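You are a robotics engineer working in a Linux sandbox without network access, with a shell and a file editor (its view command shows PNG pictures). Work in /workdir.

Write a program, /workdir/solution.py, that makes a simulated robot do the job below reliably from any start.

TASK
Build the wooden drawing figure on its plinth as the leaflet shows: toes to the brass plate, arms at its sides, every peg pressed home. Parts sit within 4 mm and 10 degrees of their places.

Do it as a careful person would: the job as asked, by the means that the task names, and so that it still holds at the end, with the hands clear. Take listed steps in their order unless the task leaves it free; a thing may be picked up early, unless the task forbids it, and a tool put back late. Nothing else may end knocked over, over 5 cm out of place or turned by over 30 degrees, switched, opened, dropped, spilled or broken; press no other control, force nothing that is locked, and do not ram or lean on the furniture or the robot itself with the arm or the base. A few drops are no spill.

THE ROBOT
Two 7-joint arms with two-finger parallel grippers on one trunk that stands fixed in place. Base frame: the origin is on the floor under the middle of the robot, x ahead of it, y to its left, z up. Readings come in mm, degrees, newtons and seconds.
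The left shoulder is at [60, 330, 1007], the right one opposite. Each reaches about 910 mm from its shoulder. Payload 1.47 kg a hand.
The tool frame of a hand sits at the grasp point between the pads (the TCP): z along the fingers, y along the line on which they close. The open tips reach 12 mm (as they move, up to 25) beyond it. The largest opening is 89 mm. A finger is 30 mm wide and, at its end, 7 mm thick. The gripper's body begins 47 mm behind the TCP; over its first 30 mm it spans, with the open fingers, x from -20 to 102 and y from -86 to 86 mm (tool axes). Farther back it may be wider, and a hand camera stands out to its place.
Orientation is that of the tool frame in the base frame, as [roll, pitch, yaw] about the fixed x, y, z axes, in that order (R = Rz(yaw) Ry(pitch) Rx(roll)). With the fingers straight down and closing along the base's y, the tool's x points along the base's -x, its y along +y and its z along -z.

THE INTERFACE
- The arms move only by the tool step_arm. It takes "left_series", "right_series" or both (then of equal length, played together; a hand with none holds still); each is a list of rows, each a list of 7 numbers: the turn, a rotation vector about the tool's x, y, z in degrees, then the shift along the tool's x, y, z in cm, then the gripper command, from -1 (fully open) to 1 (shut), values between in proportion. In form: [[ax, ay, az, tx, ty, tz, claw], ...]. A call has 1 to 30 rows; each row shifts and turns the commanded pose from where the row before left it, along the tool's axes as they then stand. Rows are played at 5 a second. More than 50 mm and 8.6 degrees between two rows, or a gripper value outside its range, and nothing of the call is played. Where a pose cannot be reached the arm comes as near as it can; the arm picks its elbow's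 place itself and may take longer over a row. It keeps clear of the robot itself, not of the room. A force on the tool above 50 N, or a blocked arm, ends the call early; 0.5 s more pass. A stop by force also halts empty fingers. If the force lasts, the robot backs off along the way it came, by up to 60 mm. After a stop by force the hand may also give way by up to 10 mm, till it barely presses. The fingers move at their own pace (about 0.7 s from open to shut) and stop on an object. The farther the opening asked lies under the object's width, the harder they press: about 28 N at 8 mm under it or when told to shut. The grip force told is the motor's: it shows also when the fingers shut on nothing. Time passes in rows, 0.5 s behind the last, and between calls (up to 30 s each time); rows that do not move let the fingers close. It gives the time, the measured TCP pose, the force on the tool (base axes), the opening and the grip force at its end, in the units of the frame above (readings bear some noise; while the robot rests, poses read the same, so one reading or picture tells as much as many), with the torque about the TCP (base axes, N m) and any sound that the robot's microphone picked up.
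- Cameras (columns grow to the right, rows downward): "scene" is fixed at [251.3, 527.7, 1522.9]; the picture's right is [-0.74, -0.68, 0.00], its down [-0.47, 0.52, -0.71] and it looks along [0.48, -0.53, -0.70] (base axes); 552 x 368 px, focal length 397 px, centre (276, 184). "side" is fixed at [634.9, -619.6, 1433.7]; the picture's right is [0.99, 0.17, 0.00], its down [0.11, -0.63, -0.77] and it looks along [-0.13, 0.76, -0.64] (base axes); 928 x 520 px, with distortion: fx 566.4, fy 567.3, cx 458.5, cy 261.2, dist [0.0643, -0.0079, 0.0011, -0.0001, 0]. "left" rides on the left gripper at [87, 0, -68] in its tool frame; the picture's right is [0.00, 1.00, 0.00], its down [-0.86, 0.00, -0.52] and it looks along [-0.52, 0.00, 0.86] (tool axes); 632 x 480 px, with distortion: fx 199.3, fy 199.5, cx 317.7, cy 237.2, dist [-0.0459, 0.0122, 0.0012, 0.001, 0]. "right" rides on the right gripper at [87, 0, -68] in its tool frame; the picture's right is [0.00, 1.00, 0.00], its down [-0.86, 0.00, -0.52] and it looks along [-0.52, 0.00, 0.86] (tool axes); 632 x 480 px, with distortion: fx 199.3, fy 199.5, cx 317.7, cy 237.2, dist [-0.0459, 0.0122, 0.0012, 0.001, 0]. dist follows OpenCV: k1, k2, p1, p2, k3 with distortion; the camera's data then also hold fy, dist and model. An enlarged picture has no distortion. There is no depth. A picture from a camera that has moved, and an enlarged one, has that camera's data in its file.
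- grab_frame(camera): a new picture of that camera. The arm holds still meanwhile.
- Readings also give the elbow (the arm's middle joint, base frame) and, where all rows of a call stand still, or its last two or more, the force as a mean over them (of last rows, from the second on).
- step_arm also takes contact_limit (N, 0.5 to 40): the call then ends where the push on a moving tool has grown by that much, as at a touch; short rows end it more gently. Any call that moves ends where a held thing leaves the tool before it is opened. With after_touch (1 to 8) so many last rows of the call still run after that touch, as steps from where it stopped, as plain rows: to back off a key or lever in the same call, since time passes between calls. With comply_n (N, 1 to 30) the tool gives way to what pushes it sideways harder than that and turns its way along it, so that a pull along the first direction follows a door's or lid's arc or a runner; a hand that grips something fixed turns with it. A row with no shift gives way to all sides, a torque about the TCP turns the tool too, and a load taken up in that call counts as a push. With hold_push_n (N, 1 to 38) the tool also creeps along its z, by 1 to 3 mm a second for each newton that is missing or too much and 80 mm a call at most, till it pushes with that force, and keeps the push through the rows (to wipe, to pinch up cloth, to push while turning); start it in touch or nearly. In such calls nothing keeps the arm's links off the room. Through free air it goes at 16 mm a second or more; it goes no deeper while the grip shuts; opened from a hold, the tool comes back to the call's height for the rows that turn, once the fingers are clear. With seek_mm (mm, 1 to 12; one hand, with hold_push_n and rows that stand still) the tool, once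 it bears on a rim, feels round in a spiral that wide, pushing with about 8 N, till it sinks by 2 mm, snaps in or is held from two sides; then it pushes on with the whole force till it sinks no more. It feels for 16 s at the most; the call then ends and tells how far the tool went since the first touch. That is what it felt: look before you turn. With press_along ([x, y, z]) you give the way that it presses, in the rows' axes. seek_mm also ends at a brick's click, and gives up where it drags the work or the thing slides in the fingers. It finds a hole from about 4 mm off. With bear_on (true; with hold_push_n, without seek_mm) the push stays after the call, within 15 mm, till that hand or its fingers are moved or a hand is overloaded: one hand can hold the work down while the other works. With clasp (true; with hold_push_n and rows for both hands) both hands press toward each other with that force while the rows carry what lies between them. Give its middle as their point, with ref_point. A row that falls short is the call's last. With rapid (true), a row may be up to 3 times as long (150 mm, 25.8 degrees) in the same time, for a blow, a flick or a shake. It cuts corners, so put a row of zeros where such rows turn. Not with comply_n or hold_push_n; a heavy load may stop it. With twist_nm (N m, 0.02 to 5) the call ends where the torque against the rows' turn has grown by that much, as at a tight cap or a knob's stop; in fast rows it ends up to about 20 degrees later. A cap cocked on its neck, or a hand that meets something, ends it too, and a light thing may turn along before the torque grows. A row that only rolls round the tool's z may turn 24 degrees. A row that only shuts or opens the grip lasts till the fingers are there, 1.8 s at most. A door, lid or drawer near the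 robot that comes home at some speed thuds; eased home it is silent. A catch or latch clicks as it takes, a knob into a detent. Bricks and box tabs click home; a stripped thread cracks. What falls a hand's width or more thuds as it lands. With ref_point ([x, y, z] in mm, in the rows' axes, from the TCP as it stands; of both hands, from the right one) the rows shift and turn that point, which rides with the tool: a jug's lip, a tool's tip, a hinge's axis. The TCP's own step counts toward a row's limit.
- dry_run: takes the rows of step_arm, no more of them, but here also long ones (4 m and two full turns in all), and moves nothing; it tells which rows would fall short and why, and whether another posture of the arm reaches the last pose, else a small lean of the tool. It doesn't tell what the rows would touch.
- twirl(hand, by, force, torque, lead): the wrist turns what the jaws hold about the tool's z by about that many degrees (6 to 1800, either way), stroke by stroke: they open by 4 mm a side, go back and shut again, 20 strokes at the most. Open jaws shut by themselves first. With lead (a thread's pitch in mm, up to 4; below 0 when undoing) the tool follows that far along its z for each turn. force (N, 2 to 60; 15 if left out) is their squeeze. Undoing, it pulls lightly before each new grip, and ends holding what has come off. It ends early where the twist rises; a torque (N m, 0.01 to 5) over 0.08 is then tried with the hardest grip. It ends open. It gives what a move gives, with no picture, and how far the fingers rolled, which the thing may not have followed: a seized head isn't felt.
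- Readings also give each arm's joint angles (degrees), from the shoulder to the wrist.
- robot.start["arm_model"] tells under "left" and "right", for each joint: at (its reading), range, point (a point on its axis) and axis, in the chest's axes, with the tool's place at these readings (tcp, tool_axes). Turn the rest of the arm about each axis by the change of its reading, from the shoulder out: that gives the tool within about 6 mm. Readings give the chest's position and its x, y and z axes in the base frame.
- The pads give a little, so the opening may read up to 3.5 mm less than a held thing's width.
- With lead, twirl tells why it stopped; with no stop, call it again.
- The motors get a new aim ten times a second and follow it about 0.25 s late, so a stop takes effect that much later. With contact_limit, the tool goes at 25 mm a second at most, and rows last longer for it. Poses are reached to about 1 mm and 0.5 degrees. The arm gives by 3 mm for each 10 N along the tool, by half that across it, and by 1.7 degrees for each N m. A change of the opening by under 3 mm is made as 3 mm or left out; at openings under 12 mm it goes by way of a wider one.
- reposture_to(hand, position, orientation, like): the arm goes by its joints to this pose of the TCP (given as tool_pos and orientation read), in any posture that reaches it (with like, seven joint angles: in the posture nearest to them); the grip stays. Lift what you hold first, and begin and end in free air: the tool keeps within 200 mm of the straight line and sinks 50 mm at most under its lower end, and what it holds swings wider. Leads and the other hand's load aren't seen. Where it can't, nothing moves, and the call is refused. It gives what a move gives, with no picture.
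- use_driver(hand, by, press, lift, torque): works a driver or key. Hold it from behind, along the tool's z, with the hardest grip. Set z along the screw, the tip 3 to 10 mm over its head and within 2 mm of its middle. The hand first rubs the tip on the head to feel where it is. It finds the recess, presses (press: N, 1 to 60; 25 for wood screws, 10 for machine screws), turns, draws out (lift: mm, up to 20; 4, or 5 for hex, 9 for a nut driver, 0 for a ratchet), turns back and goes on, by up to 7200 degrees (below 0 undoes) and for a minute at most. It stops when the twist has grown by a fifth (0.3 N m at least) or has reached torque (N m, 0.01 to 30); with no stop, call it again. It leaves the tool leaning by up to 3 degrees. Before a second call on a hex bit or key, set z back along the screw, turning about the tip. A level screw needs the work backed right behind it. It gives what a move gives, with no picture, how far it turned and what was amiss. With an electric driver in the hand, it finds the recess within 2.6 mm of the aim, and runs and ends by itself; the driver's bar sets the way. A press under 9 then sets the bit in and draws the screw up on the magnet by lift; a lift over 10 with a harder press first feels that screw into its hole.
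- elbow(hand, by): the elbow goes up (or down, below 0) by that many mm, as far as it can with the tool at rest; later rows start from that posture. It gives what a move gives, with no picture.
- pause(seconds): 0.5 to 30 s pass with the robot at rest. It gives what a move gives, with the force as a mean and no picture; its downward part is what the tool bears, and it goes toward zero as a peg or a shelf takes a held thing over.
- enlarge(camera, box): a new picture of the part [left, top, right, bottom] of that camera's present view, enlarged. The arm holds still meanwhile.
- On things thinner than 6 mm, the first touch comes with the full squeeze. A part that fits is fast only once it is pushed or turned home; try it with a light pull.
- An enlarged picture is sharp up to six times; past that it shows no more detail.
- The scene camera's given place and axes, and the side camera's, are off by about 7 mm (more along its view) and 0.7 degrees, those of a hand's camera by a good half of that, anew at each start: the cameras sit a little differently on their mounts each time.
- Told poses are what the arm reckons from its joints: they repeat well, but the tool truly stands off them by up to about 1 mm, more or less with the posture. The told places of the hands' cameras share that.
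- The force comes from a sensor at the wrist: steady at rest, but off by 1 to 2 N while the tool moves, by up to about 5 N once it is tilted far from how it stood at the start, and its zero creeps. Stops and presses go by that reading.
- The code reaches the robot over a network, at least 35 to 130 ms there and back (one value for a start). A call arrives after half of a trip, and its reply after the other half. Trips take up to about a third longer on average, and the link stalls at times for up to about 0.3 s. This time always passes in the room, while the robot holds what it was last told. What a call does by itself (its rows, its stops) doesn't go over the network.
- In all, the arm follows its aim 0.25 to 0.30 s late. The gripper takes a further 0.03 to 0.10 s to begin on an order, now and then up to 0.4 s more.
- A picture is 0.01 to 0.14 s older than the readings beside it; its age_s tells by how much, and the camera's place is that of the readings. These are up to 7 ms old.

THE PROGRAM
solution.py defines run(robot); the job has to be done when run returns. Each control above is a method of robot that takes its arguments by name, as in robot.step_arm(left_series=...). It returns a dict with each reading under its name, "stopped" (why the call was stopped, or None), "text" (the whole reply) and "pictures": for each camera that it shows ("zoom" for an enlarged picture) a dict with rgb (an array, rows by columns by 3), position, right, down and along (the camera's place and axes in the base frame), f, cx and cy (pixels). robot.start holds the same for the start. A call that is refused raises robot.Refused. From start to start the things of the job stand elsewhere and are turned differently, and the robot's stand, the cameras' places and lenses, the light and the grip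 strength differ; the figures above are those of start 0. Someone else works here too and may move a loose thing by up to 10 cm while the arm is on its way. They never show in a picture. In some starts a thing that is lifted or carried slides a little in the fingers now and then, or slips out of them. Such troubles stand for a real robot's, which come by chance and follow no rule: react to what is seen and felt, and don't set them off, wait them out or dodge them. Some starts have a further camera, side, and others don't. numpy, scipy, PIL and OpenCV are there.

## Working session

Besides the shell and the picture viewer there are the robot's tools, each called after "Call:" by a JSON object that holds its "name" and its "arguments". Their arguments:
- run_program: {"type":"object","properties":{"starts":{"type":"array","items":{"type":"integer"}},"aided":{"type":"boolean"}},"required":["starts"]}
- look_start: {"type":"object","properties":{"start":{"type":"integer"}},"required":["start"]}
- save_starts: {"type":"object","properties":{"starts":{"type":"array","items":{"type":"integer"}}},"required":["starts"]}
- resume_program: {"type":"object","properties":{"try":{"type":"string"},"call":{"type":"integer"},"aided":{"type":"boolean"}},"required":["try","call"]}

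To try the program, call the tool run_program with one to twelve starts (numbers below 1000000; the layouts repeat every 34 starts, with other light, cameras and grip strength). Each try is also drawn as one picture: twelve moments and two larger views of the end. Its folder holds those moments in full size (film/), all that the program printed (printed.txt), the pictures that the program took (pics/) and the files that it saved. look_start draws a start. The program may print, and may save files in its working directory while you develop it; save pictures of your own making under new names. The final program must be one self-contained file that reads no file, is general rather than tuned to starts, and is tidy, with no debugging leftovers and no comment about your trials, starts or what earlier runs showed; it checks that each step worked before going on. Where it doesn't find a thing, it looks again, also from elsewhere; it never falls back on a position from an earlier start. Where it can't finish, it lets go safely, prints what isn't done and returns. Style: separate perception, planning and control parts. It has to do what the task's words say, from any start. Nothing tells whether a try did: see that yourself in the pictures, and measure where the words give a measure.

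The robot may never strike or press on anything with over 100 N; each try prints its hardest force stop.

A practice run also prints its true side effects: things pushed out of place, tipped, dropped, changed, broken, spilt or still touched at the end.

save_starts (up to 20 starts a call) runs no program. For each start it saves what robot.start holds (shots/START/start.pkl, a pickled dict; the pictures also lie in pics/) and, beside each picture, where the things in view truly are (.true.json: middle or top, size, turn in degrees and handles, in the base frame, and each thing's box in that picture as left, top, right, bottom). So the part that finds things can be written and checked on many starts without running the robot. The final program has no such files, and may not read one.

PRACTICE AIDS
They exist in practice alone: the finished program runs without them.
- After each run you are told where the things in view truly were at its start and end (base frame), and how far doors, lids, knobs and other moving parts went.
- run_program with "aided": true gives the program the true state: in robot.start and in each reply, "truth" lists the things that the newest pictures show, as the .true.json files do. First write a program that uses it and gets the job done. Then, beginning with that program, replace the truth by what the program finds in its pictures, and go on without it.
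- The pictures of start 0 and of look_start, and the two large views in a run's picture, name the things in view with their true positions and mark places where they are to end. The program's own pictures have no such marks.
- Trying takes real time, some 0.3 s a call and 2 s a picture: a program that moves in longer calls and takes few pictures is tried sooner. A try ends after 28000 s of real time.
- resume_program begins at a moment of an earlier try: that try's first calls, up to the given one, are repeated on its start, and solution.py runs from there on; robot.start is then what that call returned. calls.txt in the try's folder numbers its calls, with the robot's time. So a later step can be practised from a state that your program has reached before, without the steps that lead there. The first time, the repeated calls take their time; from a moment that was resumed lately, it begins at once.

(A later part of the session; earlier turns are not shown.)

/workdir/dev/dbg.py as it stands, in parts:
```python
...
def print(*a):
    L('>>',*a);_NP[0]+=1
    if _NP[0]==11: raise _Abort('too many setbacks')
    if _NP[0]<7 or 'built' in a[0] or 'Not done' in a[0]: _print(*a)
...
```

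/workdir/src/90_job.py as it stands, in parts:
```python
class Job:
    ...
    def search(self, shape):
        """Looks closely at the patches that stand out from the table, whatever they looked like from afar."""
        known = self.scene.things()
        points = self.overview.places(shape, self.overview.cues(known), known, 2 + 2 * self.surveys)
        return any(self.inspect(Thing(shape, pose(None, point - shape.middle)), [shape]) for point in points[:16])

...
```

Call:
{"name": "run_program", "arguments": {"starts": [68,69,121,98,100,101,144,147,148,146,134,135], "aided": true}}

```text
start 68: the program ran to its end; ended at 1414 s after 1120 calls; force stops 0; side effects: none; picture: runs/041_start68/film.png
truly, at the start (base frame, mm): figure plinth middle [665.0, 15.0, 749.0], turned -86.0 degrees; wooden pelvis middle [628.0, -139.0, 770.0], turned -90.0 degrees; wooden arm middle [694.0, -149.0, 840.0], turned 90.0 degrees; wooden arm middle [695.0, -208.0, 840.0], turned -90.0 degrees; wooden foot middle [556.0, 220.0, 764.0], turned -90.0 degrees; wooden shin middle [518.0, 261.0, 749.0], turned 146.0 degrees; wooden thigh middle [670.0, 220.0, 786.0], turned -90.0 degrees; wooden foot middle [553.0, 82.0, 749.0], turned 21.0 degrees; wooden shin middle [670.0, 140.0, 785.0], turned -90.0 degrees; wooden thigh middle [679.0, 283.0, 752.0], turned 53.0 degrees; waist ball middle [601.0, -33.0, 751.0], turned 106.0 degrees; wooden chest piece middle [629.0, -224.0, 784.0], turned -90.0 degrees; wooden neck middle [571.0, -179.0, 760.0], turned -90.0 degrees; wooden head middle [571.0, -234.0, 771.0], turned -90.0 degrees; leg board middle [615.0, 180.0, 748.0], turned -90.0 degrees; trunk board middle [629.0, -179.0, 821.0], turned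 -90.0 degrees
truly, at the end (base frame, mm): figure plinth middle [665.0, 14.0, 749.0], turned -86.0 degrees; wooden pelvis middle [665.0, 14.0, 923.0], turned 94.0 degrees; wooden arm middle [663.0, 44.0, 956.0], turned 94.0 degrees; wooden arm middle [667.0, -15.0, 956.0], turned -86.0 degrees; wooden foot middle [655.0, -2.0, 765.0], turned -86.0 degrees; wooden shin middle [664.0, 30.0, 808.0], turned 147.0 degrees; wooden thigh middle [666.0, -2.0, 873.0], turned -116.0 degrees; wooden foot middle [653.0, 29.0, 765.0], turned -86.0 degrees; wooden shin middle [666.0, -2.0, 808.0], turned -115.0 degrees; wooden thigh middle [664.0, 30.0, 873.0], turned 139.0 degrees; waist ball middle [665.0, 14.0, 950.0], turned 7.0 degrees; wooden chest piece middle [665.0, 14.0, 991.0], turned -86.0 degrees; wooden neck middle [665.0, 14.0, 1022.0], turned -71.0 degrees; wooden head middle [665.0, 14.0, 1048.0], turned -76.0 degrees
The figure is built.

start 69: the program ran to its end; ended at 1343 s after 1061 calls; force stops 0; side effects: none; picture: runs/041_start69/film.png
truly, at the start (base frame, mm): figure plinth middle [621.0, -47.0, 749.0], turned 27.0 degrees; wooden pelvis middle [603.0, -204.0, 770.0], turned -83.0 degrees; wooden arm middle [670.0, -206.0, 840.0], turned 97.0 degrees; wooden arm middle [677.0, -265.0, 840.0], turned -83.0 degrees; wooden foot middle [556.0, 170.0, 764.0], turned -90.0 degrees; wooden shin middle [539.0, 251.0, 749.0], turned 175.0 degrees; wooden thigh middle [670.0, 170.0, 786.0], turned -90.0 degrees; wooden foot middle [556.0, 90.0, 764.0], turned -90.0 degrees; wooden shin middle [600.0, 230.0, 749.0], turned 55.0 degrees; wooden thigh middle [692.0, 242.0, 752.0], turned -120.0 degrees; waist ball middle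 [544.0, -89.0, 751.0], turned -89.0 degrees; wooden chest piece middle [701.0, -332.0, 765.0], turned 41.0 degrees; wooden neck middle [550.0, -251.0, 760.0], turned -83.0 degrees; wooden head middle [558.0, -306.0, 771.0], turned -83.0 degrees; leg board middle [615.0, 130.0, 748.0], turned -90.0 degrees; trunk board middle [608.0, -244.0, 821.0], turned -83.0 degrees
truly, at the end (base frame, mm): figure plinth middle [621.0, -47.0, 749.0], turned 27.0 degrees; wooden pelvis middle [621.0, -47.0, 923.0], turned 27.0 degrees; wooden arm middle [647.0, -33.0, 956.0], turned 27.0 degrees; wooden arm middle [595.0, -61.0, 956.0], turned -154.0 degrees; wooden foot middle [611.0, -64.0, 765.0], turned 26.0 degrees; wooden shin middle [635.0, -40.0, 808.0], turned -3.0 degrees; wooden thigh middle [635.0, -40.0, 873.0], turned -109.0 degrees; wooden foot middle [640.0, -49.0, 765.0], turned 27.0 degrees; wooden shin middle [607.0, -54.0, 808.0], turned 161.0 degrees; wooden thigh middle [606.0, -54.0, 873.0], turned 162.0 degrees; waist ball middle [621.0, -47.0, 950.0], turned -3.0 degrees; wooden chest piece middle [621.0, -47.0, 991.0], turned 29.0 degrees; wooden neck middle [621.0, -47.0, 1022.0], turned 87.0 degrees; wooden head middle [621.0, -47.0, 1048.0], turned -34.0 degrees
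The figure is built.

start 121: the program ran to its end; ended at 1630 s after 1215 calls; force stops 0; side effects: none; picture: runs/041_start121/film.png
truly, at the start (base frame, mm): figure plinth middle [713.0, -86.0, 749.0], turned -93.0 degrees; wooden pelvis middle [665.0, -210.0, 770.0], turned -90.0 degrees; wooden arm middle [731.0, -220.0, 840.0], turned 90.0 degrees; wooden arm middle [731.0, -280.0, 840.0], turned -90.0 degrees; wooden foot middle [606.0, 170.0, 764.0], turned -90.0 degrees; wooden shin middle [580.0, 230.0, 749.0], turned 101.0 degrees; wooden thigh middle [720.0, 170.0, 786.0], turned -90.0 degrees; wooden foot middle [606.0, 90.0, 764.0], turned -90.0 degrees; wooden shin middle [661.0, 246.0, 749.0], turned 87.0 degrees; wooden thigh middle [615.0, 23.0, 752.0], turned -75.0 degrees; waist ball middle [551.0, -144.0, 755.0], turned -179.0 degrees; wooden chest piece middle [711.0, -348.0, 766.0], turned -19.0 degrees; wooden neck middle [562.0, -219.0, 747.0], turned 96.0 degrees; wooden head middle [607.0, -305.0, 771.0], turned -90.0 degrees
truly, at the end (base frame, mm): figure plinth middle [711.0, -85.0, 749.0], turned -93.0 degrees; wooden pelvis middle [711.0, -85.0, 923.0], turned 86.0 degrees; wooden arm middle [713.0, -56.0, 956.0], turned 88.0 degrees; wooden arm middle [710.0, -115.0, 956.0], turned -92.0 degrees; wooden foot middle [702.0, -69.0, 765.0], turned -92.0 degrees; wooden shin middle [711.0, -101.0, 808.0], turned -152.0 degrees; wooden thigh middle [712.0, -69.0, 873.0], turned -108.0 degrees; wooden foot middle [700.0, -101.0, 765.0], turned -93.0 degrees; wooden shin middle [712.0, -69.0, 808.0], turned -102.0 degrees; wooden thigh middle [711.0, -101.0, 873.0], turned 41.0 degrees; waist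 ball middle [711.0, -85.0, 950.0], turned 132.0 degrees; wooden chest piece middle [711.0, -85.0, 991.0], turned 87.0 degrees; wooden neck middle [711.0, -85.0, 1022.0], turned -126.0 degrees; wooden head middle [711.0, -85.0, 1048.0], turned -64.0 degrees
The figure is built.

start 98: the program ran to its end; ended at 1654 s after 1218 calls; force stops 0; side effects: none; picture: runs/041_start98/film.png
truly, at the start (base frame, mm): figure plinth middle [599.0, 56.0, 749.0], turned -89.0 degrees; wooden pelvis middle [573.0, -105.0, 770.0], turned -90.0 degrees; wooden arm middle [639.0, -116.0, 840.0], turned 90.0 degrees; wooden arm middle [638.0, -175.0, 840.0], turned -90.0 degrees; wooden foot middle [506.0, 270.0, 764.0], turned -90.0 degrees; wooden shin middle [565.0, 270.0, 785.0], turned -90.0 degrees; wooden thigh middle [668.0, 258.0, 752.0], turned -21.0 degrees; wooden foot middle [499.0, 340.0, 749.0], turned -33.0 degrees; wooden shin middle [620.0, 190.0, 785.0], turned -90.0 degrees; wooden thigh middle [565.0, 190.0, 786.0], turned -90.0 degrees; waist ball middle [515.0, -89.0, 763.0], turned -90.0 degrees; wooden chest piece middle [616.0, -254.0, 754.0], turned 82.0 degrees; wooden neck middle [468.0, -134.0, 747.0], turned -90.0 degrees; wooden head middle [514.0, -199.0, 771.0], turned -90.0 degrees; trunk board middle [573.0, -145.0, 821.0], turned -90.0 degrees; leg board middle [565.0, 230.0, 748.0], turned -90.0 degrees
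truly, at the end (base frame, mm): figure plinth middle [599.0, 56.0, 749.0], turned -89.0 degrees; wooden pelvis middle [599.0, 56.0, 923.0], turned -89.0 degrees; wooden arm middle [599.0, 86.0, 956.0], turned 91.0 degrees; wooden arm middle [599.0, 26.0, 956.0], turned -90.0 degrees; wooden foot middle [589.0, 40.0, 765.0], turned -90.0 degrees; wooden shin middle [599.0, 40.0, 808.0], turned -103.0 degrees; wooden thigh middle [599.0, 72.0, 873.0], turned -38.0 degrees; wooden foot middle [588.0, 71.0, 765.0], turned -89.0 degrees; wooden shin middle [599.0, 72.0, 808.0], turned -104.0 degrees; wooden thigh middle [599.0, 40.0, 873.0], turned -104.0 degrees; waist ball middle [599.0, 56.0, 950.0], turned -75.0 degrees; wooden chest piece middle [599.0, 56.0, 991.0], turned 90.0 degrees; wooden neck middle [599.0, 56.0, 1022.0], turned -104.0 degrees; wooden head middle [599.0, 56.0, 1048.0], turned -73.0 degrees; leg board middle [565.0, 230.0, 748.0], turned -90.0 degrees
The figure is built.

start 100: the program ran to its end; ended at 4979 s after 3738 calls; force stops 0; side effects: fig chest on the floor; picture: runs/041_start100/film.png
truly, at the start (base frame, mm): figure plinth middle [617.0, 2.0, 749.0], turned 9.0 degrees; wooden pelvis middle [613.0, -162.0, 770.0], turned -87.0 degrees; wooden arm middle [679.0, -169.0, 840.0], turned 93.0 degrees; wooden arm middle [682.0, -228.0, 840.0], turned -87.0 degrees; wooden foot middle [556.0, 220.0, 764.0], turned -90.0 degrees; wooden shin middle [513.0, 268.0, 749.0], turned 145.0 degrees; wooden thigh middle [670.0, 220.0, 786.0], turned -90.0 degrees; wooden foot middle [556.0, 140.0, 764.0], turned -90.0 degrees; wooden shin middle [670.0, 140.0, 785.0], turned -90.0 degrees; wooden thigh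 middle [615.0, 140.0, 786.0], turned -90.0 degrees; waist ball middle [514.0, -137.0, 751.0], turned -162.0 degrees; wooden chest piece middle [731.0, -271.0, 761.0], turned -77.0 degrees; wooden neck middle [557.0, -205.0, 760.0], turned -87.0 degrees; wooden head middle [560.0, -260.0, 771.0], turned -87.0 degrees; trunk board middle [615.0, -202.0, 821.0], turned -87.0 degrees
truly, at the end (base frame, mm): figure plinth middle [617.0, 2.0, 749.0], turned 9.0 degrees; wooden pelvis middle [617.0, 2.0, 923.0], turned 8.0 degrees; wooden arm middle [679.0, -169.0, 840.0], turned 93.0 degrees; wooden arm middle [682.0, -228.0, 840.0], turned -87.0 degrees; wooden foot middle [635.0, -6.0, 765.0], turned 8.0 degrees; wooden shin middle [633.0, 5.0, 808.0], turned 173.0 degrees; wooden thigh middle [633.0, 5.0, 873.0], turned -111.0 degrees; wooden foot middle [603.0, -11.0, 765.0], turned 9.0 degrees; wooden shin middle [601.0, 0.0, 808.0], turned -61.0 degrees; wooden thigh middle [601.0, 0.0, 873.0], turned 91.0 degrees; waist ball middle [617.0, 2.0, 950.0], turned 25.0 degrees; wooden chest piece middle [1428.0, -287.0, 14.0], turned 61.0 degrees; wooden neck middle [557.0, -205.0, 760.0], turned -87.0 degrees; wooden head middle [560.0, -260.0, 771.0], turned -87.0 degrees; leg board middle [615.0, 180.0, 748.0], turned -90.0 degrees; felt pad middle [620.0, 435.0, 428.0], turned -90.0 degrees
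shin: the left hand was held up: stopped in row 3 (left hand): the held thing left the tool; the commanded pose is now the measured one
thigh: the left arm was held up: stopped (left hand): the held thing left the tool; the commanded pose is now the measured one
chest: the right hand was held up: stopped in row 7 (right hand): the held thing left the tool; the commanded pose is now the measured one
chest: the right arm was held up: stopped (right hand): the held thing left the tool; the commanded pose is now the measured one
chest: it was not found
chest: it was not found
ABORT

start 101: the program ran to its end; ended at 1408 s after 1085 calls; force stops 0; side effects: none; picture: runs/041_start101/film.png
truly, at the start (base frame, mm): figure plinth middle [659.0, 34.0, 749.0], turned -86.0 degrees; wooden pelvis middle [624.0, -112.0, 770.0], turned -86.0 degrees; wooden arm middle [691.0, -119.0, 840.0], turned 94.0 degrees; wooden arm middle [694.0, -178.0, 840.0], turned -86.0 degrees; wooden foot middle [510.0, 306.0, 749.0], turned -74.0 degrees; wooden shin middle [607.0, 271.0, 785.0], turned -93.0 degrees; wooden thigh middle [662.0, 268.0, 786.0], turned -93.0 degrees; wooden foot middle [544.0, 194.0, 764.0], turned -93.0 degrees; wooden shin middle [517.0, 136.0, 749.0], turned -143.0 degrees; wooden thigh middle [603.0, 191.0, 786.0], turned -93.0 degrees; waist ball middle [590.0, -56.0, 752.0], turned 48.0 degrees; wooden chest piece middle [663.0, -251.0, 765.0], turned 10.0 degrees; wooden neck middle [569.0, -156.0, 760.0], turned -86.0 degrees; wooden head middle [572.0, -211.0, 771.0], turned -86.0 degrees; trunk board middle [627.0, -152.0, 821.0], turned -86.0 degrees; leg board middle [605.0, 231.0, 748.0], turned -93.0 degrees
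truly, at the end (base frame, mm): figure plinth middle [658.0, 34.0, 749.0], turned -86.0 degrees; wooden pelvis middle [658.0, 35.0, 923.0], turned -86.0 degrees; wooden arm middle [656.0, 64.0, 956.0], turned 94.0 degrees; wooden arm middle [661.0, 5.0, 956.0], turned -85.0 degrees; wooden foot middle [646.0, 49.0, 765.0], turned -86.0 degrees; wooden shin middle [660.0, 18.0, 808.0], turned -130.0 degrees; wooden thigh middle [657.0, 50.0, 873.0], turned 168.0 degrees; wooden foot middle [649.0, 18.0, 765.0], turned -85.0 degrees; wooden shin middle [657.0, 50.0, 808.0], turned 156.0 degrees; wooden thigh middle [660.0, 18.0, 873.0], turned -101.0 degrees; waist ball middle [658.0, 35.0, 950.0], turned -72.0 degrees; wooden chest piece middle [658.0, 35.0, 991.0], turned 95.0 degrees; wooden neck middle [658.0, 35.0, 1022.0], turned -71.0 degrees; wooden head middle [658.0, 34.0, 1048.0], turned -76.0 degrees
The figure is built.

start 144: the program ran to its end; ended at 1448 s after 1118 calls; force stops 0; side effects: none; picture: runs/041_start144/film.png
truly, at the start (base frame, mm): figure plinth middle [710.0, -125.0, 749.0], turned -88.0 degrees; wooden pelvis middle [675.0, -269.0, 770.0], turned -85.0 degrees; wooden arm middle [741.0, -274.0, 840.0], turned 95.0 degrees; wooden arm middle [746.0, -333.0, 840.0], turned -85.0 degrees; wooden foot middle [674.0, 200.0, 749.0], turned -10.0 degrees; wooden shin middle [653.0, 127.0, 785.0], turned -89.0 degrees; wooden thigh middle [708.0, 128.0, 786.0], turned -89.0 degrees; wooden foot middle [596.0, 45.0, 764.0], turned -89.0 degrees; wooden shin middle [588.0, -31.0, 749.0], turned -107.0 degrees; wooden thigh middle [631.0, 193.0, 752.0], turned 58.0 degrees; waist ball middle [616.0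, -259.0, 763.0], turned -85.0 degrees; wooden chest piece middle [682.0, -353.0, 784.0], turned -85.0 degrees; wooden neck middle [620.0, -313.0, 760.0], turned -85.0 degrees; wooden head middle [625.0, -368.0, 771.0], turned -85.0 degrees; trunk board middle [678.0, -309.0, 821.0], turned -85.0 degrees
truly, at the end (base frame, mm): figure plinth middle [710.0, -126.0, 749.0], turned -88.0 degrees; wooden pelvis middle [709.0, -125.0, 923.0], turned 92.0 degrees; wooden arm middle [708.0, -96.0, 956.0], turned 93.0 degrees; wooden arm middle [710.0, -155.0, 956.0], turned -90.0 degrees; wooden foot middle [698.0, -110.0, 765.0], turned -88.0 degrees; wooden shin middle [710.0, -142.0, 808.0], turned -118.0 degrees; wooden thigh middle [710.0, -142.0, 873.0], turned -119.0 degrees; wooden foot middle [699.0, -142.0, 765.0], turned -88.0 degrees; wooden shin middle [709.0, -110.0, 808.0], turned 77.0 degrees; wooden thigh middle [709.0, -109.0, 873.0], turned 167.0 degrees; waist ball middle [709.0, -125.0, 950.0], turned -150.0 degrees; wooden chest piece middle [709.0, -125.0, 991.0], turned -88.0 degrees; wooden neck middle [709.0, -125.0, 1022.0], turned -71.0 degrees; wooden head middle [710.0, -126.0, 1048.0], turned -42.0 degrees
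The figure is built.

start 147: the program ran to its end; ended at 1683 s after 1304 calls; force stops 0; side effects: none; picture: runs/041_start147/film.png
truly, at the start (base frame, mm): figure plinth middle [713.0, 33.0, 749.0], turned -87.0 degrees; wooden pelvis middle [650.0, -109.0, 770.0], turned -93.0 degrees; wooden arm middle [715.0, -123.0, 840.0], turned 87.0 degrees; wooden arm middle [712.0, -182.0, 840.0], turned -93.0 degrees; wooden foot middle [657.0, 341.0, 749.0], turned 73.0 degrees; wooden shin middle [706.0, 356.0, 749.0], turned 87.0 degrees; wooden thigh middle [707.0, 287.0, 786.0], turned -85.0 degrees; wooden foot middle [532.0, 308.0, 749.0], turned 140.0 degrees; wooden shin middle [609.0, 130.0, 749.0], turned -84.0 degrees; wooden thigh middle [660.0, 202.0, 786.0], turned -85.0 degrees; waist ball middle [574.0, -46.0, 751.0], turned 129.0 degrees; wooden chest piece middle [637.0, -253.0, 764.0], turned -5.0 degrees; wooden neck middle [552.0, -100.0, 747.0], turned -115.0 degrees; wooden head middle [587.0, -201.0, 771.0], turned -93.0 degrees; trunk board middle [648.0, -149.0, 821.0], turned -93.0 degrees
truly, at the end (base frame, mm): figure plinth middle [713.0, 33.0, 749.0], turned -87.0 degrees; wooden pelvis middle [713.0, 33.0, 923.0], turned -87.0 degrees; wooden arm middle [712.0, 63.0, 956.0], turned 94.0 degrees; wooden arm middle [715.0, 3.0, 956.0], turned -87.0 degrees; wooden foot middle [701.0, 48.0, 765.0], turned -86.0 degrees; wooden shin middle [714.0, 17.0, 808.0], turned 96.0 degrees; wooden thigh middle [712.0, 49.0, 873.0], turned -131.0 degrees; wooden foot middle [703.0, 16.0, 765.0], turned -86.0 degrees; wooden shin middle [712.0, 49.0, 808.0], turned 161.0 degrees; wooden thigh middle [714.0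, 17.0, 873.0], turned -102.0 degrees; waist ball middle [713.0, 33.0, 950.0], turned 4.0 degrees; wooden chest piece middle [713.0, 33.0, 991.0], turned 93.0 degrees; wooden neck middle [713.0, 33.0, 1022.0], turned 143.0 degrees; wooden head middle [713.0, 33.0, 1048.0], turned -75.0 degrees
The figure is built.

start 148: the program ran to its end; ended at 2025 s after 1568 calls; force stops 0; side effects: none; picture: runs/041_start148/film.png
truly, at the start (base frame, mm): figure plinth middle [693.0, 40.0, 749.0], turned -159.0 degrees; wooden pelvis middle [715.0, -110.0, 770.0], turned -90.0 degrees; wooden arm middle [781.0, -120.0, 840.0], turned 90.0 degrees; wooden arm middle [781.0, -180.0, 840.0], turned -90.0 degrees; wooden foot middle [634.0, 346.0, 749.0], turned 52.0 degrees; wooden shin middle [698.0, 279.0, 785.0], turned -85.0 degrees; wooden thigh middle [753.0, 285.0, 786.0], turned -85.0 degrees; wooden foot middle [604.0, 206.0, 749.0], turned -42.0 degrees; wooden shin middle [634.0, 136.0, 749.0], turned -64.0 degrees; wooden thigh middle [594.0, 294.0, 752.0], turned 164.0 degrees; waist ball middle [657.0, -95.0, 763.0], turned -90.0 degrees; wooden chest piece middle [802.0, -264.0, 755.0], turned -105.0 degrees; wooden neck middle [615.0, -166.0, 747.0], turned -99.0 degrees; wooden head middle [657.0, -205.0, 771.0], turned -90.0 degrees; trunk board middle [715.0, -150.0, 821.0], turned -90.0 degrees; leg board middle [702.0, 240.0, 748.0], turned -85.0 degrees
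truly, at the end (base frame, mm): figure plinth middle [692.0, 40.0, 749.0], turned -159.0 degrees; wooden pelvis middle [693.0, 40.0, 923.0], turned -159.0 degrees; wooden arm middle [665.0, 30.0, 956.0], turned -163.0 degrees; wooden arm middle [721.0, 50.0, 956.0], turned 22.0 degrees; wooden foot middle [703.0, 55.0, 765.0], turned -156.0 degrees; wooden shin middle [707.0, 45.0, 808.0], turned -99.0 degrees; wooden thigh middle [707.0, 45.0, 873.0], turned -100.0 degrees; wooden foot middle [674.0, 44.0, 765.0], turned -160.0 degrees; wooden shin middle [677.0, 34.0, 808.0], turned 156.0 degrees; wooden thigh middle [677.0, 34.0, 873.0], turned 53.0 degrees; waist ball middle [693.0, 40.0, 950.0], turned -143.0 degrees; wooden chest piece middle [693.0, 40.0, 991.0], turned 21.0 degrees; wooden neck middle [693.0, 40.0, 1022.0], turned -171.0 degrees; wooden head middle [693.0, 39.0, 1048.0], turned -71.0 degrees
foot: it is not where it was seen
arm: the fingers did not take it as planned
while recovering: the right hand was held up: out of reach
The figure is built.

start 146: the program ran to its end; ended at 1220 s after 963 calls; force stops 0; side effects: none; picture: runs/041_start146/film.png
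truly, at the start (base frame, mm): figure plinth middle [646.0, -21.0, 749.0], turned -122.0 degrees; wooden pelvis middle [615.0, -160.0, 770.0], turned -90.0 degrees; wooden arm middle [681.0, -170.0, 840.0], turned 90.0 degrees; wooden arm middle [681.0, -230.0, 840.0], turned -90.0 degrees; wooden foot middle [556.0, 220.0, 764.0], turned -90.0 degrees; wooden shin middle [515.0, 262.0, 749.0], turned 130.0 degrees; wooden thigh middle [670.0, 220.0, 786.0], turned -90.0 degrees; wooden foot middle [556.0, 140.0, 764.0], turned -90.0 degrees; wooden shin middle [531.0, 82.0, 749.0], turned -142.0 degrees; wooden thigh middle [615.0, 140.0, 786.0], turned -90.0 degrees; waist ball middle [557.0, -145.0, 763.0], turned -90.0 degrees; wooden chest piece middle [650.0, -307.0, 756.0], turned -83.0 degrees; wooden neck middle [557.0, -200.0, 760.0], turned -90.0 degrees; wooden head middle [557.0, -255.0, 771.0], turned -90.0 degrees
truly, at the end (base frame, mm): figure plinth middle [646.0, -21.0, 749.0], turned -122.0 degrees; wooden pelvis middle [646.0, -21.0, 923.0], turned 57.0 degrees; wooden arm middle [662.0, 4.0, 956.0], turned 56.0 degrees; wooden arm middle [630.0, -46.0, 956.0], turned -121.0 degrees; wooden foot middle [645.0, -2.0, 765.0], turned -122.0 degrees; wooden shin middle [654.0, -7.0, 808.0], turned 164.0 degrees; wooden thigh middle [637.0, -35.0, 873.0], turned -17.0 degrees; wooden foot middle [628.0, -29.0, 765.0], turned -121.0 degrees; wooden shin middle [637.0, -34.0, 808.0], turned -137.0 degrees; wooden thigh middle [654.0, -7.0, 873.0], turned -107.0 degrees; waist ball middle [646.0, -21.0, 950.0], turned 103.0 degrees; wooden chest piece middle [646.0, -21.0, 991.0], turned 58.0 degrees; wooden neck middle [646.0, -21.0, 1022.0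], turned -62.0 degrees; wooden head middle [645.0, -21.0, 1048.0], turned -67.0 degrees
The figure is built.

start 134: the program ran to its end; ended at 1432 s after 1086 calls; force stops 0; side effects: none; picture: runs/041_start134/film.png
truly, at the start (base frame, mm): figure plinth middle [617.0, 2.0, 749.0], turned 9.0 degrees; wooden pelvis middle [613.0, -162.0, 770.0], turned -87.0 degrees; wooden arm middle [679.0, -169.0, 840.0], turned 93.0 degrees; wooden arm middle [682.0, -228.0, 840.0], turned -87.0 degrees; wooden foot middle [556.0, 220.0, 764.0], turned -90.0 degrees; wooden shin middle [513.0, 268.0, 749.0], turned 145.0 degrees; wooden thigh middle [670.0, 220.0, 786.0], turned -90.0 degrees; wooden foot middle [556.0, 140.0, 764.0], turned -90.0 degrees; wooden shin middle [670.0, 140.0, 785.0], turned -90.0 degrees; wooden thigh middle [615.0, 140.0, 786.0], turned -90.0 degrees; waist ball middle [514.0, -137.0, 751.0], turned -162.0 degrees; wooden chest piece middle [731.0, -271.0, 761.0], turned -77.0 degrees; wooden neck middle [557.0, -205.0, 760.0], turned -87.0 degrees; wooden head middle [560.0, -260.0, 771.0], turned -87.0 degrees; trunk board middle [615.0, -202.0, 821.0], turned -87.0 degrees
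truly, at the end (base frame, mm): figure plinth middle [617.0, 2.0, 749.0], turned 9.0 degrees; wooden pelvis middle [617.0, 3.0, 923.0], turned 10.0 degrees; wooden arm middle [647.0, 8.0, 956.0], turned 11.0 degrees; wooden arm middle [588.0, -2.0, 956.0], turned -171.0 degrees; wooden foot middle [635.0, -6.0, 765.0], turned 10.0 degrees; wooden shin middle [601.0, 0.0, 808.0], turned 27.0 degrees; wooden thigh middle [601.0, 0.0, 873.0], turned -36.0 degrees; wooden foot middle [603.0, -11.0, 765.0], turned 9.0 degrees; wooden shin middle [633.0, 5.0, 808.0], turned -111.0 degrees; wooden thigh middle [633.0, 5.0, 873.0], turned -111.0 degrees; waist ball middle [617.0, 3.0, 950.0], turned 57.0 degrees; wooden chest piece middle [617.0, 3.0, 991.0], turned -170.0 degrees; wooden neck middle [617.0, 3.0, 1022.0], turned -49.0 degrees; wooden head middle [617.0, 3.0, 1048.0], turned -67.0 degrees
waist ball: it is not where it was seen
The figure is built.

start 135: the program ran to its end; ended at 1794 s after 1415 calls; force stops 0; side effects: none; picture: runs/041_start135/film.png
truly, at the start (base frame, mm): figure plinth middle [659.0, 34.0, 749.0], turned -86.0 degrees; wooden pelvis middle [624.0, -112.0, 770.0], turned -86.0 degrees; wooden arm middle [691.0, -119.0, 840.0], turned 94.0 degrees; wooden arm middle [694.0, -178.0, 840.0], turned -86.0 degrees; wooden foot middle [510.0, 306.0, 749.0], turned -74.0 degrees; wooden shin middle [607.0, 271.0, 785.0], turned -93.0 degrees; wooden thigh middle [662.0, 268.0, 786.0], turned -93.0 degrees; wooden foot middle [544.0, 194.0, 764.0], turned -93.0 degrees; wooden shin middle [517.0, 136.0, 749.0], turned -143.0 degrees; wooden thigh middle [603.0, 191.0, 786.0], turned -93.0 degrees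; waist ball middle [590.0, -56.0, 752.0], turned 48.0 degrees; wooden chest piece middle [663.0, -251.0, 765.0], turned 10.0 degrees; wooden neck middle [569.0, -156.0, 760.0], turned -86.0 degrees; wooden head middle [572.0, -211.0, 771.0], turned -86.0 degrees; leg board middle [605.0, 231.0, 748.0], turned -93.0 degrees
truly, at the end (base frame, mm): figure plinth middle [658.0, 34.0, 749.0], turned -86.0 degrees; wooden pelvis middle [658.0, 34.0, 923.0], turned -85.0 degrees; wooden arm middle [656.0, 64.0, 956.0], turned 94.0 degrees; wooden arm middle [661.0, 4.0, 956.0], turned -86.0 degrees; wooden foot middle [646.0, 49.0, 765.0], turned -85.0 degrees; wooden shin middle [659.0, 18.0, 808.0], turned -115.0 degrees; wooden thigh middle [657.0, 50.0, 873.0], turned 168.0 degrees; wooden foot middle [649.0, 17.0, 765.0], turned -86.0 degrees; wooden shin middle [657.0, 50.0, 808.0], turned 154.0 degrees; wooden thigh middle [659.0, 18.0, 873.0], turned -116.0 degrees; waist ball middle [658.0, 34.0, 950.0], turned -71.0 degrees; wooden chest piece middle [658.0, 34.0, 991.0], turned 96.0 degrees; wooden neck middle [658.0, 34.0, 1022.0], turned 4.0 degrees; wooden head middle [658.0, 34.0, 1048.0], turned -71.0 degrees
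arm: its peg did not find the hole
The figure is built.
```

```bash
cd /workdir; grep -n -B12 -A3 ">> chest: the right" runs/041_start100/log.txt | grep -v STATE | cut -c1-170 | cut -d' ' -f2- | head -50; echo; grep -n -B12 -A10 ">> arm" runs/041_start148/log.txt | grep -v STATE | cut -c1-170 | cut -d' ' -f2- | head -50
```

```text
shut left 0.00
figure [-0.9  0.2 -1.5] 0.72 0.79 dev [-1.2  0.1  0.5] v [123] eyes [(-35, 53)]
creep left [-0.  -0.1  0.1] F [-0.4 -0.2  0.8] 
   ! step_arm heard: snap 
press 21 5.0:2 4.9:7 4.8:11 4.5:16 3.4:21* 3.6:1 lat 0.4 off [-0.1  0.2]
DONE waist ball
PLAN chest lean 62 [ 731. -272.  761.] right direct cost 9.58 w 55.20 open 71.20 tilt 8 cpu 1
recheck chest 0.94 [-0.4  1.   0.2] [-0.7  0.6  0.4] v 124
creep right [ 0.6 -0.2  0.2] F [0.1 0.1 0.1] 
shut right 54.50
   ! step_arm stopped in row 7 (right hand): the held thing left the tool; the commanded pose is now the measured one
>> chest: the right hand was held up: stopped in row 7 (right hand): the held thing left the tool; the commanded pose is now the measured one
  match chest 0.90 [ 849. -277.  757.] [ 850. -275.  755.] lean 82 [133, 134]
surveyed cpu 22 missing [] plinth [617.5   3. ] 9.1 leaflet [832. 186.] -90
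PLAN chest lean 82 [ 850. -275.  755.] right HANDOVER cost 11.23 w 54.00 open 70.00 tilt 65 cpu 2
recheck chest 0.90 [-0.2 -0.9 -0.3] [ 0.9 -0.7  0.1] v 135
creep right [ 0.2  0.1 -0.1] F [-0.1 -0.1  0. ] 
shut right 54.00
held chest 0.89 [-0.1 -0.5  0.2] [-0.5 -3.2 -0.8] v [136] cpu 0
placing None
HANDOVER [553.  60. 999.] w 33.50 gap 4.85
   ! reposture_to heard: thud stopped (right hand): the held thing left the tool; the commanded pose is now the measured one
   ! step_arm heard: thud, thud, thud 
>> chest: the right arm was held up: stopped (right hand): the held thing left the tool; the commanded pose is now the measured one
  match chest 0.13 [ 768. -521.  758.] [ 780. -534.  763.] lean 72 [145, 146]
surveyed cpu 23 missing ['chest'] plinth [617.5   3.1] 9.1 leaflet [831. 186.] -90

creep right [-0.2  0.2 -0.7] F [-0.1 -0.3  0.2] 
creep right [-0.4 -0.1 -0.2] F [0.2 0.  0. ] 
   ! step_arm heard: snap 
press 14 3.0:1 2.8:3 2.8:7 2.5:11 1.7:14* 1.9:1 lat 0.4 off [-0.6  0.4]
seated neck 0.86 [-0.2 -0.2  0. ] [-0.4  0.1 -0. ] v [156, 157]
check neck dz 0.0 yaw 0.0 v 157 0.79 cam [-0.3  0.1  0.2]
DONE neck
PLAN arm lean 0 [ 781. -121.  841.] right direct cost 6.34 w 19.60 open 35.60 tilt 60 cpu 2
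recheck arm 0.70 [-0.6  1.7  0.1] [ 0.1 -0.2  1.8] v 158
creep right [-1.8  0.7 43. ] F [ 0.  -0.1  0.1] 
shut right 0.00
>> arm: the fingers did not take it as planned
>> while recovering: the right hand was held up: out of reach
  match arm 0.58 [ 781. -119.  841.] [ 780. -119.  831.] lean 1 [159, 160]
surveyed cpu 11 missing [] plinth [692.4  39.8] -159.0 leaflet [932. 184.] -91
PLAN arm lean 0 [ 781. -180.  841.] right HANDOVER cost 13.19 w 16.40 open 32.40 tilt 90 cpu 1
recheck arm 0.75 [-1.3  3.   0.2] [ 0.   0.1 -2.5] v 169
creep right [-0.7  0.6  0.1] F [ 0.  -0.3  0.2] 
shut right 15.90
held arm 0.91 [-1.   0.7 -0.7] [2.6 0.1 0.1] v [170] cpu 0
placing None
```

```bash
cd /workdir; cat src/80_hand.py src/85_rig.py
```

```text
# ======================================================================================================================
# CONTROL
# ======================================================================================================================

class Setback(Exception):
    """A step did not go as planned; the job looks again and tries anew."""


class Link:
    """The calls to the robot, with the newest readings and a count of the snaps heard."""

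    def __init__(self, robot):
        self.robot = robot
        self.readings = dict(robot.start)
        self.snaps = 0

    def call(self, name, **arguments):
        reply = getattr(self.robot, name)(**arguments)
        self.readings.update(reply)
        self.snaps += sum(line.count("snap") for line in reply["text"].splitlines() if line.startswith("heard"))
        return reply


class Hand:
    """One arm with its gripper. Rows are relative, so the pose last commanded is kept here."""

    STAGE = np.array([20, 18, 22, 20, 28, 20, 35])  # the most that each joint turns in one call

    def __init__(self, link, side):
        self.link, self.side, self.linkage = link, side, LINKAGES[side]
        self.aim = self.tool
        self.claw = 1 - 2 * min(self.opening / FULL_OPENING, 1)
        self.shape = None  # of the part in the fingers
        self.hold = None  # how it is held

    def _reading(self, name):
        return np.array(self.link.readings[f"{self.side}_{name}"], float)

    @property
    def tool(self):
        roll, pitch, yaw = self._reading("orientation")
        return pose(turn(Z, yaw) @ turn(Y, pitch) @ turn(X, roll), self._reading("tool_pos"))

    @property
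    def eye(self):
        return place(self.tool, EYE)

    @property
    def joints(self):
        return self._reading("joint angles")

    @property
    def opening(self):
        return float(self._reading("opening"))

    @property
    def force(self):
        return self._reading("ft_force")

    @property
    def part(self):
        """The part in the fingers, where it is now."""
        return Thing(self.shape, self.tool @ inverse(self.hold.tool))

    def holds(self, width):
        return width - 5 < self.opening < width + 2.5

    def _play(self, rows, **options):
        rows = [[float(value) for value in (*row, self.claw)] for row in rows]
        return self.link.call("step_arm", **{f"{self.side}_series": rows}, **options)["stopped"]

    def rest(self, rows=1):
        self._play([np.zeros(6)] * rows)

    def grip(self, opening):
        self.claw = float(np.clip(1 - 2 * opening / FULL_OPENING, -1, 1))
        self.rest()

    def glide(self, target, step=25.0, **options):
        """Moves the aim on a straight line, by at most so many mm a row. Gives the reason if the arm was stopped."""
        start = self.aim
        spin, shift = to_rotvec(start[:3, :3].T @ target[:3, :3]), target[:3, 3] - start[:3, 3]
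        count = int(max(np.linalg.norm(shift) / step, np.degrees(np.linalg.norm(spin)) / 4)) + 1
        rows = [np.r_[np.degrees(spin), (start[:3, :3] @ from_rotvec(spin * n / count)).T @ shift / 10] / count
                for n in range(count)] + [np.zeros(6)]
        for first in range(0, len(rows), 30):
            stopped = self._play(rows[first:first + 30], **options)
            if stopped:
                self.rest(2)
                self.aim = self.tool
                return stopped
        self.aim = target
        return None

    def move(self, target, step=25.0, **options):
        """Goes straight to a pose through free air, and checks that it got there."""
        stopped = self.glide(target, step, **options)
        distance, angle = apart(self.tool, target)
        if stopped or distance > 6 or angle > 2.5:
            self.aim = self.tool
            raise Setback(f"the {self.side} hand was held up: {stopped or 'out of reach'}")

    def creep(self, target, limit=4.0, step=4.0):
        """Goes slowly toward a pose, allowing for the way the arm stands off its aim, and stops at a touch."""
        way = target[:3, 3] - self.tool[:3, 3]
        for goal in [shifted(target, -30 * unit(way))] * bool(np.linalg.norm(way) > 60) + [target]:
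            offset = np.clip(self.aim[:3, 3] - self.tool[:3, 3], -3, 3)
            stopped = self.glide(shifted(goal, offset), step, contact_limit=limit)
            if stopped:
                return stopped
        return None

    def press(self, at, unloaded, limit, deepest):
        """Pushes straight down on a point, harder and harder till a snap is heard. Gives the force that it came to.

        The arm gives under the load, so its aim is set ahead by that much and the tool stays over the point."""
        path, snaps, lever = self.tool, self.link.snaps, at - self.tool[:3, 3]
        for _ in range(24):
            force = self.force - unloaded
            if self.link.snaps > snaps or force[2] > limit or self.tool[2, 3] < deepest:
                break
            touching = force[2] > 1.2
            path[:3, 3] = np.r_[path[:2, 3] + 0.15 * force[:2] * touching, self.tool[2, 3] - 1.6 * (not touching)]
            shift, spin = self.linkage.give(self.joints, (force[2] + 3) * touching * Z, self.tool[:3, 3] + lever)
            if self.glide(pose(from_rotvec(-spin) @ path[:3, :3], path[:3, 3] - shift)):
                break
        path[2, 3] = self.tool[2, 3]
        self.glide(path, 4)
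        return force[2]

    def swing(self, joints):
        """Goes to a posture on a straight line in joint space, and tells whether the arm kept to that line.

        The stages are short, so that the robot has no cause to choose another way."""
        start = self.joints
        count = int(np.abs((joints - start) / self.STAGE).max()) + 1
        for stage in np.linspace(start, joints, count + 1)[1:]:
            try:
                self._reposture(stage)
            except self.link.robot.Refused:
                self.move(self.linkage.tool(stage))
            if np.linalg.norm(self.linkage.balls(self.joints) - self.linkage.balls(stage), axis=1).max() > 30:
                return False
        return True

    def _reposture(self, joints):
        target = self.linkage.tool(joints)
        r = target[:3, :3]
        pitch = np.arctan2(-r[2, 0], np.hypot(r[0, 0], r[1, 0]))
        angles = np.degrees([np.arctan2(r[2, 1], r[2, 2]), pitch, np.arctan2(r[1, 0], r[0, 0])])
        stopped = self.link.call("reposture_to", hand=self.side, position=target[:3, 3].tolist(),
                                 orientation=angles.tolist(), like=joints.tolist())["stopped"]
        self.aim = target
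        if stopped or apart(self.tool, target)[0] > 7:
            self.rest(2)
            self.aim = self.tool
            raise Setback(f"the {self.side} arm was held up: {stopped or 'it fell short'}")



class Rig:
    """Both arms with their cameras: travels through free air and takes pictures."""

    # For the left camera, and mirrored for the right one: the eye, what it looks at, and which way is up.
    TOUR = np.array([((400, 70, 1060), (630, 200, 750), Z), ((670, 60, 1085), (620, 70, 750), -Y),
                     ((640, 320, 1085), (615, 260, 750), X), ((430, 420, 1060), (620, 170, 750), Z)])
    MIRRORS = {"left": np.array([1, 1, 1]), "right": np.array([1, -1, 1])}

    def __init__(self, robot):
        self.link = Link(robot)
        self.hands = {side: Hand(self.link, side) for side in SIDES}
        self.mounts = {side: Mount() for side in SIDES}
        self.lenses = {side: {key: robot.start["pictures"][side][key] for key in ("f", "cx", "cy")} for side in SIDES}
        self.relief = Relief(UNSEEN)
        self.random = np.random.default_rng(0)

    def space(self, side, alone=False):
        hand, partner = self.hands[side], self.hands[other(side)]
        load = place(inverse(hand.hold.tool), hand.shape.skin[::12]) if hand.shape else None
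        return Space(side, self.relief, None if alone else partner.joints, hand.opening, load)

    def withdraw(self, side):
        """Lifts a hand into free air: straight up, or as steeply as the arm's reach allows."""
        hand = self.hands[side]
        for _ in range(3):
            rise = self.space(side).rise_needed(hand.aim)
            if rise < 1:
                break
            inward = unit((hand.linkage.shoulder - hand.aim[:3, 3]) * (1, 1, 0))
            targets = [shifted(hand.aim, rise * (Z + slant * inward)) for slant in (0, 0.2, 0.5, 1, 2)]
            hand.move(next((target for target in targets if hand.linkage.follow(hand.joints, target) is not None), targets[0]))

    def park(self, side):
        hand, parked = self.hands[side], pose(DOWN @ turn(Y, 20), self.MIRRORS[side] * (350, 380, 1100))
        if apart(hand.tool, parked)[0] > 10:
            self.travel(side, self.space(side, alone=True).posture(parked)[0], make_way=False)

    def travel(self, side, joints, make_way=True, beyond=()):
        """Goes through free air to a posture. The other arm makes way, also for the postures that are to follow."""
        if joints is None:
            raise Setback(f"the {side} arm has no posture for its next place")
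        hand = self.hands[side]
        self.withdraw(side)
        way = np.vstack([np.linspace(hand.joints, joints, 30)[1:], *beyond])
        if make_way and not self.space(side).arm_clear(way).all():
            self.park(other(side))
        if not self._go(side, joints):
            raise Setback(f"the {side} arm found no free way")

    def _go(self, side, joints):
        """Follows a free way to a posture, and plans anew where the arm strays from it. Tells whether it got there."""
        hand = self.hands[side]
        for _ in range(4):
            route = self.space(side).route(hand.joints, joints, self.random)
            if route is None or all(hand.swing(posture) for posture in route):
                return route is not None
        return False

    def come_over(self, side, tool, least=0.0):
        """Brings a hand into free air straight over a pose, in a posture from which it can go down to it."""
        hand, space = self.hands[side], self.space(side, alone=True)
        joints, _ = space.posture(tool, hand.joints, max(space.rise_needed(tool), least))
        below = None if joints is None else hand.linkage.follow(joints, tool)
        self.travel(side, joints, beyond=[] if below is None else [below])

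    def observe(self, side, probes, covers, elevations, other_eyes=()):
        """Takes a camera to where it sees some points well. Tells whether there is such a place."""
        hand, partner, space = self.hands[side], self.hands[other(side)], self.space(side)
        space.gap += 10
        covers = covers + [Thing(Gripper.at(partner.opening), partner.tool)]
        self.withdraw(side)
        for joints in itertools.islice(viewpoints(space, hand.joints, probes, covers, elevations, other_eyes), 6):
            if self._go(side, joints):
                hand.rest()
                return True
        return False

    def sees(self, side, point):
        """Whether a point is near a camera and well within its picture."""
        right, down, along = EYE_AXES @ (place(inverse(self.hands[side].tool), point) - EYE)
        return along < 400 and abs(right) < 0.8 * along and abs(down) < 0.9 * along

    def picture(self, side, centre, span):
        """An enlarged picture that is so many mm high around a point."""
        lens = self.lenses[side]
        right, down, along = EYE_AXES @ (place(inverse(self.hands[side].tool), centre) - EYE)
        pixel = np.array([lens["cx"], lens["cy"]]) + lens["f"] * np.array([right, down]) / along
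        return self._enlarged(side, pixel, 480 * along / (lens["f"] * span))

    def _enlarged(self, side, pixel, zoom):
        size = np.array([632, 480])
        half = size / 2 / np.clip(zoom, 1.2, 6)
        pixel = np.clip(pixel, half, size - half)
        reply = self.link.call("enlarge", camera=side, box=np.r_[pixel - half, pixel + half].tolist())
        grippers = [Thing(Gripper.at(hand.opening), hand.tool) for hand in self.hands.values()]
        return View(reply["pictures"]["zoom"], self.mounts[side], grippers)

    def fingers(self, side):
        """A hand's fingers and a view of them, which shows how the camera sits, though hardly how far off."""
        hand = self.hands[side]
        hand.grip(40)
        view = self._enlarged(side, (self.lenses[side]["cx"], 300), 3)
        plates = Thing(finger_plates(hand.opening), hand.tool)
        return Tie(plates, hand.tool, (0.3, 0.3, 3, 0.1, 0.1, 0.1), axes=turn_onto(Z, 20 * Z - EYE)), view

    def tour(self, side, spread):
        """A camera's views of the table, from places that stray from the usual ones by about a spread."""
        self.park(other(side))
        views, hand, space = [], self.hands[side], self.space(side)
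        for eye, target, up in self.TOUR * self.MIRRORS[side]:
            eye = eye + spread * self.random.uniform(-1, 1, 3)
            for drawn in (0, 0.15, 0.3, 0.45):
                tool = camera_pose(eye + drawn * (space.linkage.shoulder - eye) * (1, 1, 0), target, up)
                tool = camera_pose(place(tool, EYE) + 1.3 * space.rise_needed(tool) * Z, target, up)
                joints = None if space.rise_needed(tool) else space.posture(tool, hand.joints)[0]
                if joints is not None:
                    self.travel(side, joints)
                    hand.rest()
                    views.append(self._enlarged(side, (self.lenses[side]["cx"], 172), 1.9))
                    break
        return views
```

```bash
cd /workdir; grep -n -B6 ">> arm" runs/041_start148/log.txt | cut -c1-170 | head; T=$(grep ">> arm" runs/041_start148/log.txt | awk '{print $1}'); head -3 runs/041_start148/calls.txt | cut -c1-250; python3 - <<E
import re
for l in open('/workdir/runs/041_start148/calls.txt'):
    m=re.search(r'([\d.]+) s',l)
    if m and $T-22<float(m.group(1))<$T+8: print(l[:230].rstrip())
E
cat dev/dbg.py | head -70
```

```text
289-1468 DONE neck
290-1468 STATE state_1468.pkl 1468.3 right arm
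291-1468 PLAN arm lean 0 [ 781. -121.  841.] right direct cost 6.34 w 19.60 open 35.60 tilt 60 cpu 2
292-1493 recheck arm 0.70 [-0.6  1.7  0.1] [ 0.1 -0.2  1.8] v 158
293-1496 creep right [-1.8  0.7 43. ] F [ 0.  -0.1  0.1] 
294-1497 shut right 0.00
295:1498 >> arm: the fingers did not take it as planned
1 2.3 s reposture_to
2 3.6 s reposture_to
3 4.9 s reposture_to
1136 1476.7 s reposture_to
1137 1477.7 s reposture_to
1138 1478.8 s reposture_to
1139 1480.1 s reposture_to
1140 1481.2 s reposture_to
1141 1482.5 s reposture_to
1142 1484.0 s reposture_to
1143 1485.5 s reposture_to
1144 1487.0 s reposture_to
1145 1488.3 s reposture_to
1146 1489.7 s reposture_to
1147 1491.2 s reposture_to
1148 1492.6 s reposture_to
1149 1493.4 s step_arm
1150 1493.5 s enlarge
1151 1495.1 s step_arm
1152 1495.8 s step_arm
1153 1497.0 s step_arm
1154 1498.2 s step_arm
1155 1499.6 s step_arm
1156 1500.7 s reposture_to
1157 1501.7 s reposture_to
1158 1502.8 s reposture_to
1159 1505.0 s reposture_to


# ---------------- debugging (not part of the final program)
import pickle,time,traceback,os
np.set_printoptions(precision=1,suppress=True,linewidth=200)
_LOG=open('log.txt','w');_T0=time.time();_J=[None];_N=[0];_VIEWS=[];_LASTV=[None]
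def L(*a):
    _LOG.write('%4.0f '%(_J[0].rig.link.readings.get('time',0) if _J[0] else 0)+' '.join(('%.2f'%x if isinstance(x,float) else str(x)) for x in a)+'\n');_LOG.flush()
_print=print
_NP=[0]
class _Abort(Exception): pass
def print(*a):
    L('>>',*a);_NP[0]+=1
    if _NP[0]==11: raise _Abort('too many setbacks')
    if _NP[0]<7 or 'built' in a[0] or 'Not done' in a[0]: _print(*a)
def _overlay(v,things,others,tag):
    im=v.rgb.copy()
    for t in things:
        try: tr=Trace(t,v,list(things)+list(others),250)
        except Exception: continue
        if len(tr)==0: continue
        for p,q in zip(v.project(place(t.pose,tr.points)),tr.matches(.6)): cv2.circle(im,(int(p[0]*16),int(p[1]*16)),14,(0,255,0) if q>.5 else (255,0,80),-1,cv2.LINE_AA,4)
    cv2.putText(im,'%d %s'%(v.n,tag),(5,25),0,.8,(0,255,255),2);os.makedirs('ov',exist_ok=True);cv2.imwrite('ov/%03d.jpg'%v.n,im[...,::-1])
_vi=View.__init__
def _vinit(s,picture,mount,grippers):
    _vi(s,picture,mount,grippers);s.rgb=picture['rgb'];s.n=_N[0];_N[0]+=1;_LASTV[0]=s
    d=dict(picture);d['rgb']=cv2.imencode('.jpg',d['rgb'],[1,97])[1];J=_J[0]
    d.update(n=s.n,cam=[k for k,m in J.rig.mounts.items() if m is mount][0],tools={k:h.tool for k,h in J.hands.items()},openings={k:h.opening for k,h in J.hands.items()},truth=J.rig.link.readings.get('truth'));_VIEWS.append(d)
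View.__init__=_vinit
def _dump(sc): return None if sc is None else dict(things=[(t.shape.name,t.pose.copy(),t.base is not None) for t in sc.things()],figure=list(sc.figure))
_EV=[]
def _wrap(owner,name,after=None,before=None):
    f=getattr(owner,name) if not isinstance(owner,dict) else owner[name]
    def g(*a,**k):
        pre=before(*a,**k) if before else None;t=time.process_time();r=f(*a,**k)
        if after:
            try: after(r,pre,time.process_time()-t,*a,**k)
            except Exception: L('dbg',traceback.format_exc())
        return r
    if isinstance(owner,dict): owner[name]=g
    else: setattr(owner,name,g)
G=globals()
def _d(a,b):
    return (b[:3,3]-a[:3,3]).round(1),np.degrees(to_rotvec(b[:3,:3]@a[:3,:3].T)).round(1)
_wrap(G,'recheck',lambda r,p,t,part,views,o:(L('recheck',part.shape.name,r,*_d(p,part.pose),'v',views[0].n),len(views)<3 and _overlay(views[0],[part],o,'recheck %.2f'%r)),lambda part,*a:part.pose.copy())
def _a_held(r,p,t,part,tool,views,o,lm=()):
    r=r or 0.;L('held',part.shape.name,r,*_d(inverse(tool)@p,inverse(tool)@part.pose),'v',[v.n for v in views],'cpu %.0f'%t);_EV.append(('held',part.shape.name,p,part.pose.copy(),tool,[v.n for v in views],_dump(_J[0].scene)))
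    for v in views: _overlay(v,[part],o,'held %.2f'%r)
_wrap(G,'fit_held',_a_held,lambda part,*a:part.pose.copy())
def _a_fig(r,p,t,sc,views,carried=()):
    top=list(sc.figure.values())[-2:];o=sc.things()+list(carried)
    L('figure',_d(p,top[-1].pose)[0],*['%.2f'%agreement(x,views,o,.6) for x in top+list(carried)],'dev',_d(sc.plinth.pose@top[-1].seat if top[-1].seat is not None else p,top[-1].pose)[0],'v',[v.n for v in views],'eyes',[(round(float(np.degrees(np.arctan2(d[1],d[0])))),round(90-float(angle_between(d,Z)))) for d in [v.eye-place(top[-1].pose,top[-1].shape.height*Z) for v in views]])
    for v in views: _overlay(v,list(sc.figure.values())+list(carried),sc.things(list(sc.figure.values())),'figure')
_wrap(G,'fit_figure',_a_fig,lambda sc,*a:list(sc.figure.values())[-1].pose.copy())
def _a_pick(r,p,t,P,parts,f):
    part,s,mv=r
    if part is None: return L('plan NONE')
    L('PLAN',part.shape.name,'lean %.0f'%lean(part.pose),part.middle.round(),s.side,'MOVE' if mv else 'direct' if P.note[1] else 'HANDOVER','cost',float(P.note[0]),'w',float(s.grip.width),'open',float(s.opening),'tilt %.0f'%angle_between(s.tool[:3,2],-Z),'cpu %.0f'%t)
_wrap(Planner,'pick',_a_pick,lambda P,*a:_EV.append(('plan',P.shape.name,_dump(P.scene))))
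_wrap(Planner,'placing',lambda r,p,t,P,side,g:g is _J[0].hands[side].hold and L('placing',r and (r.side,round(float(r.cost),1),r.tool[:3,2].round(1))))
def _a_match(r,p,t,shape,centre,views,known,*a,**k):
    if len(views)<4 and r[1] is not None:
        L('  match',shape.name,r[0],centre.round(),r[1].middle.round(),'lean %.0f'%lean(r[1].pose),[v.n for v in views])
        if r[0]>getattr(views[0],'best',0):
            views[0].best=r[0]
            for v in views: _overlay(v,[r[1]],known,'%s %.2f'%(shape.name,r[0]))
_wrap(G,'match_near',_a_match)
_wrap(Job,'survey',lambda r,p,t,J:(L('surveyed cpu %.0f missing'%t,[s.name for s in J.scene.missing()],'plinth',J.scene.plinth.pose[:2,3],'%.1f'%heading(J.scene.plinth.pose),'leaflet',J.scene.leaflet.pose[:2,3].round(),'%.0f'%heading(J.scene.leaflet.pose)),_EV.append(('survey',p,_N[0],_dump(J.scene)))),lambda J:_N[0])
_wrap(Hand,'creep',lambda r,p,t,h,T,*a:L('creep',h.side,(h.tool-T)[:3,3],'F',h.force-p,'STOP' if r else ''),lambda h,*a:h.force)
_wrap(Hand,'grip',lambda r,p,t,h,o:o==0 and L('shut',h.side,h.opening))
```

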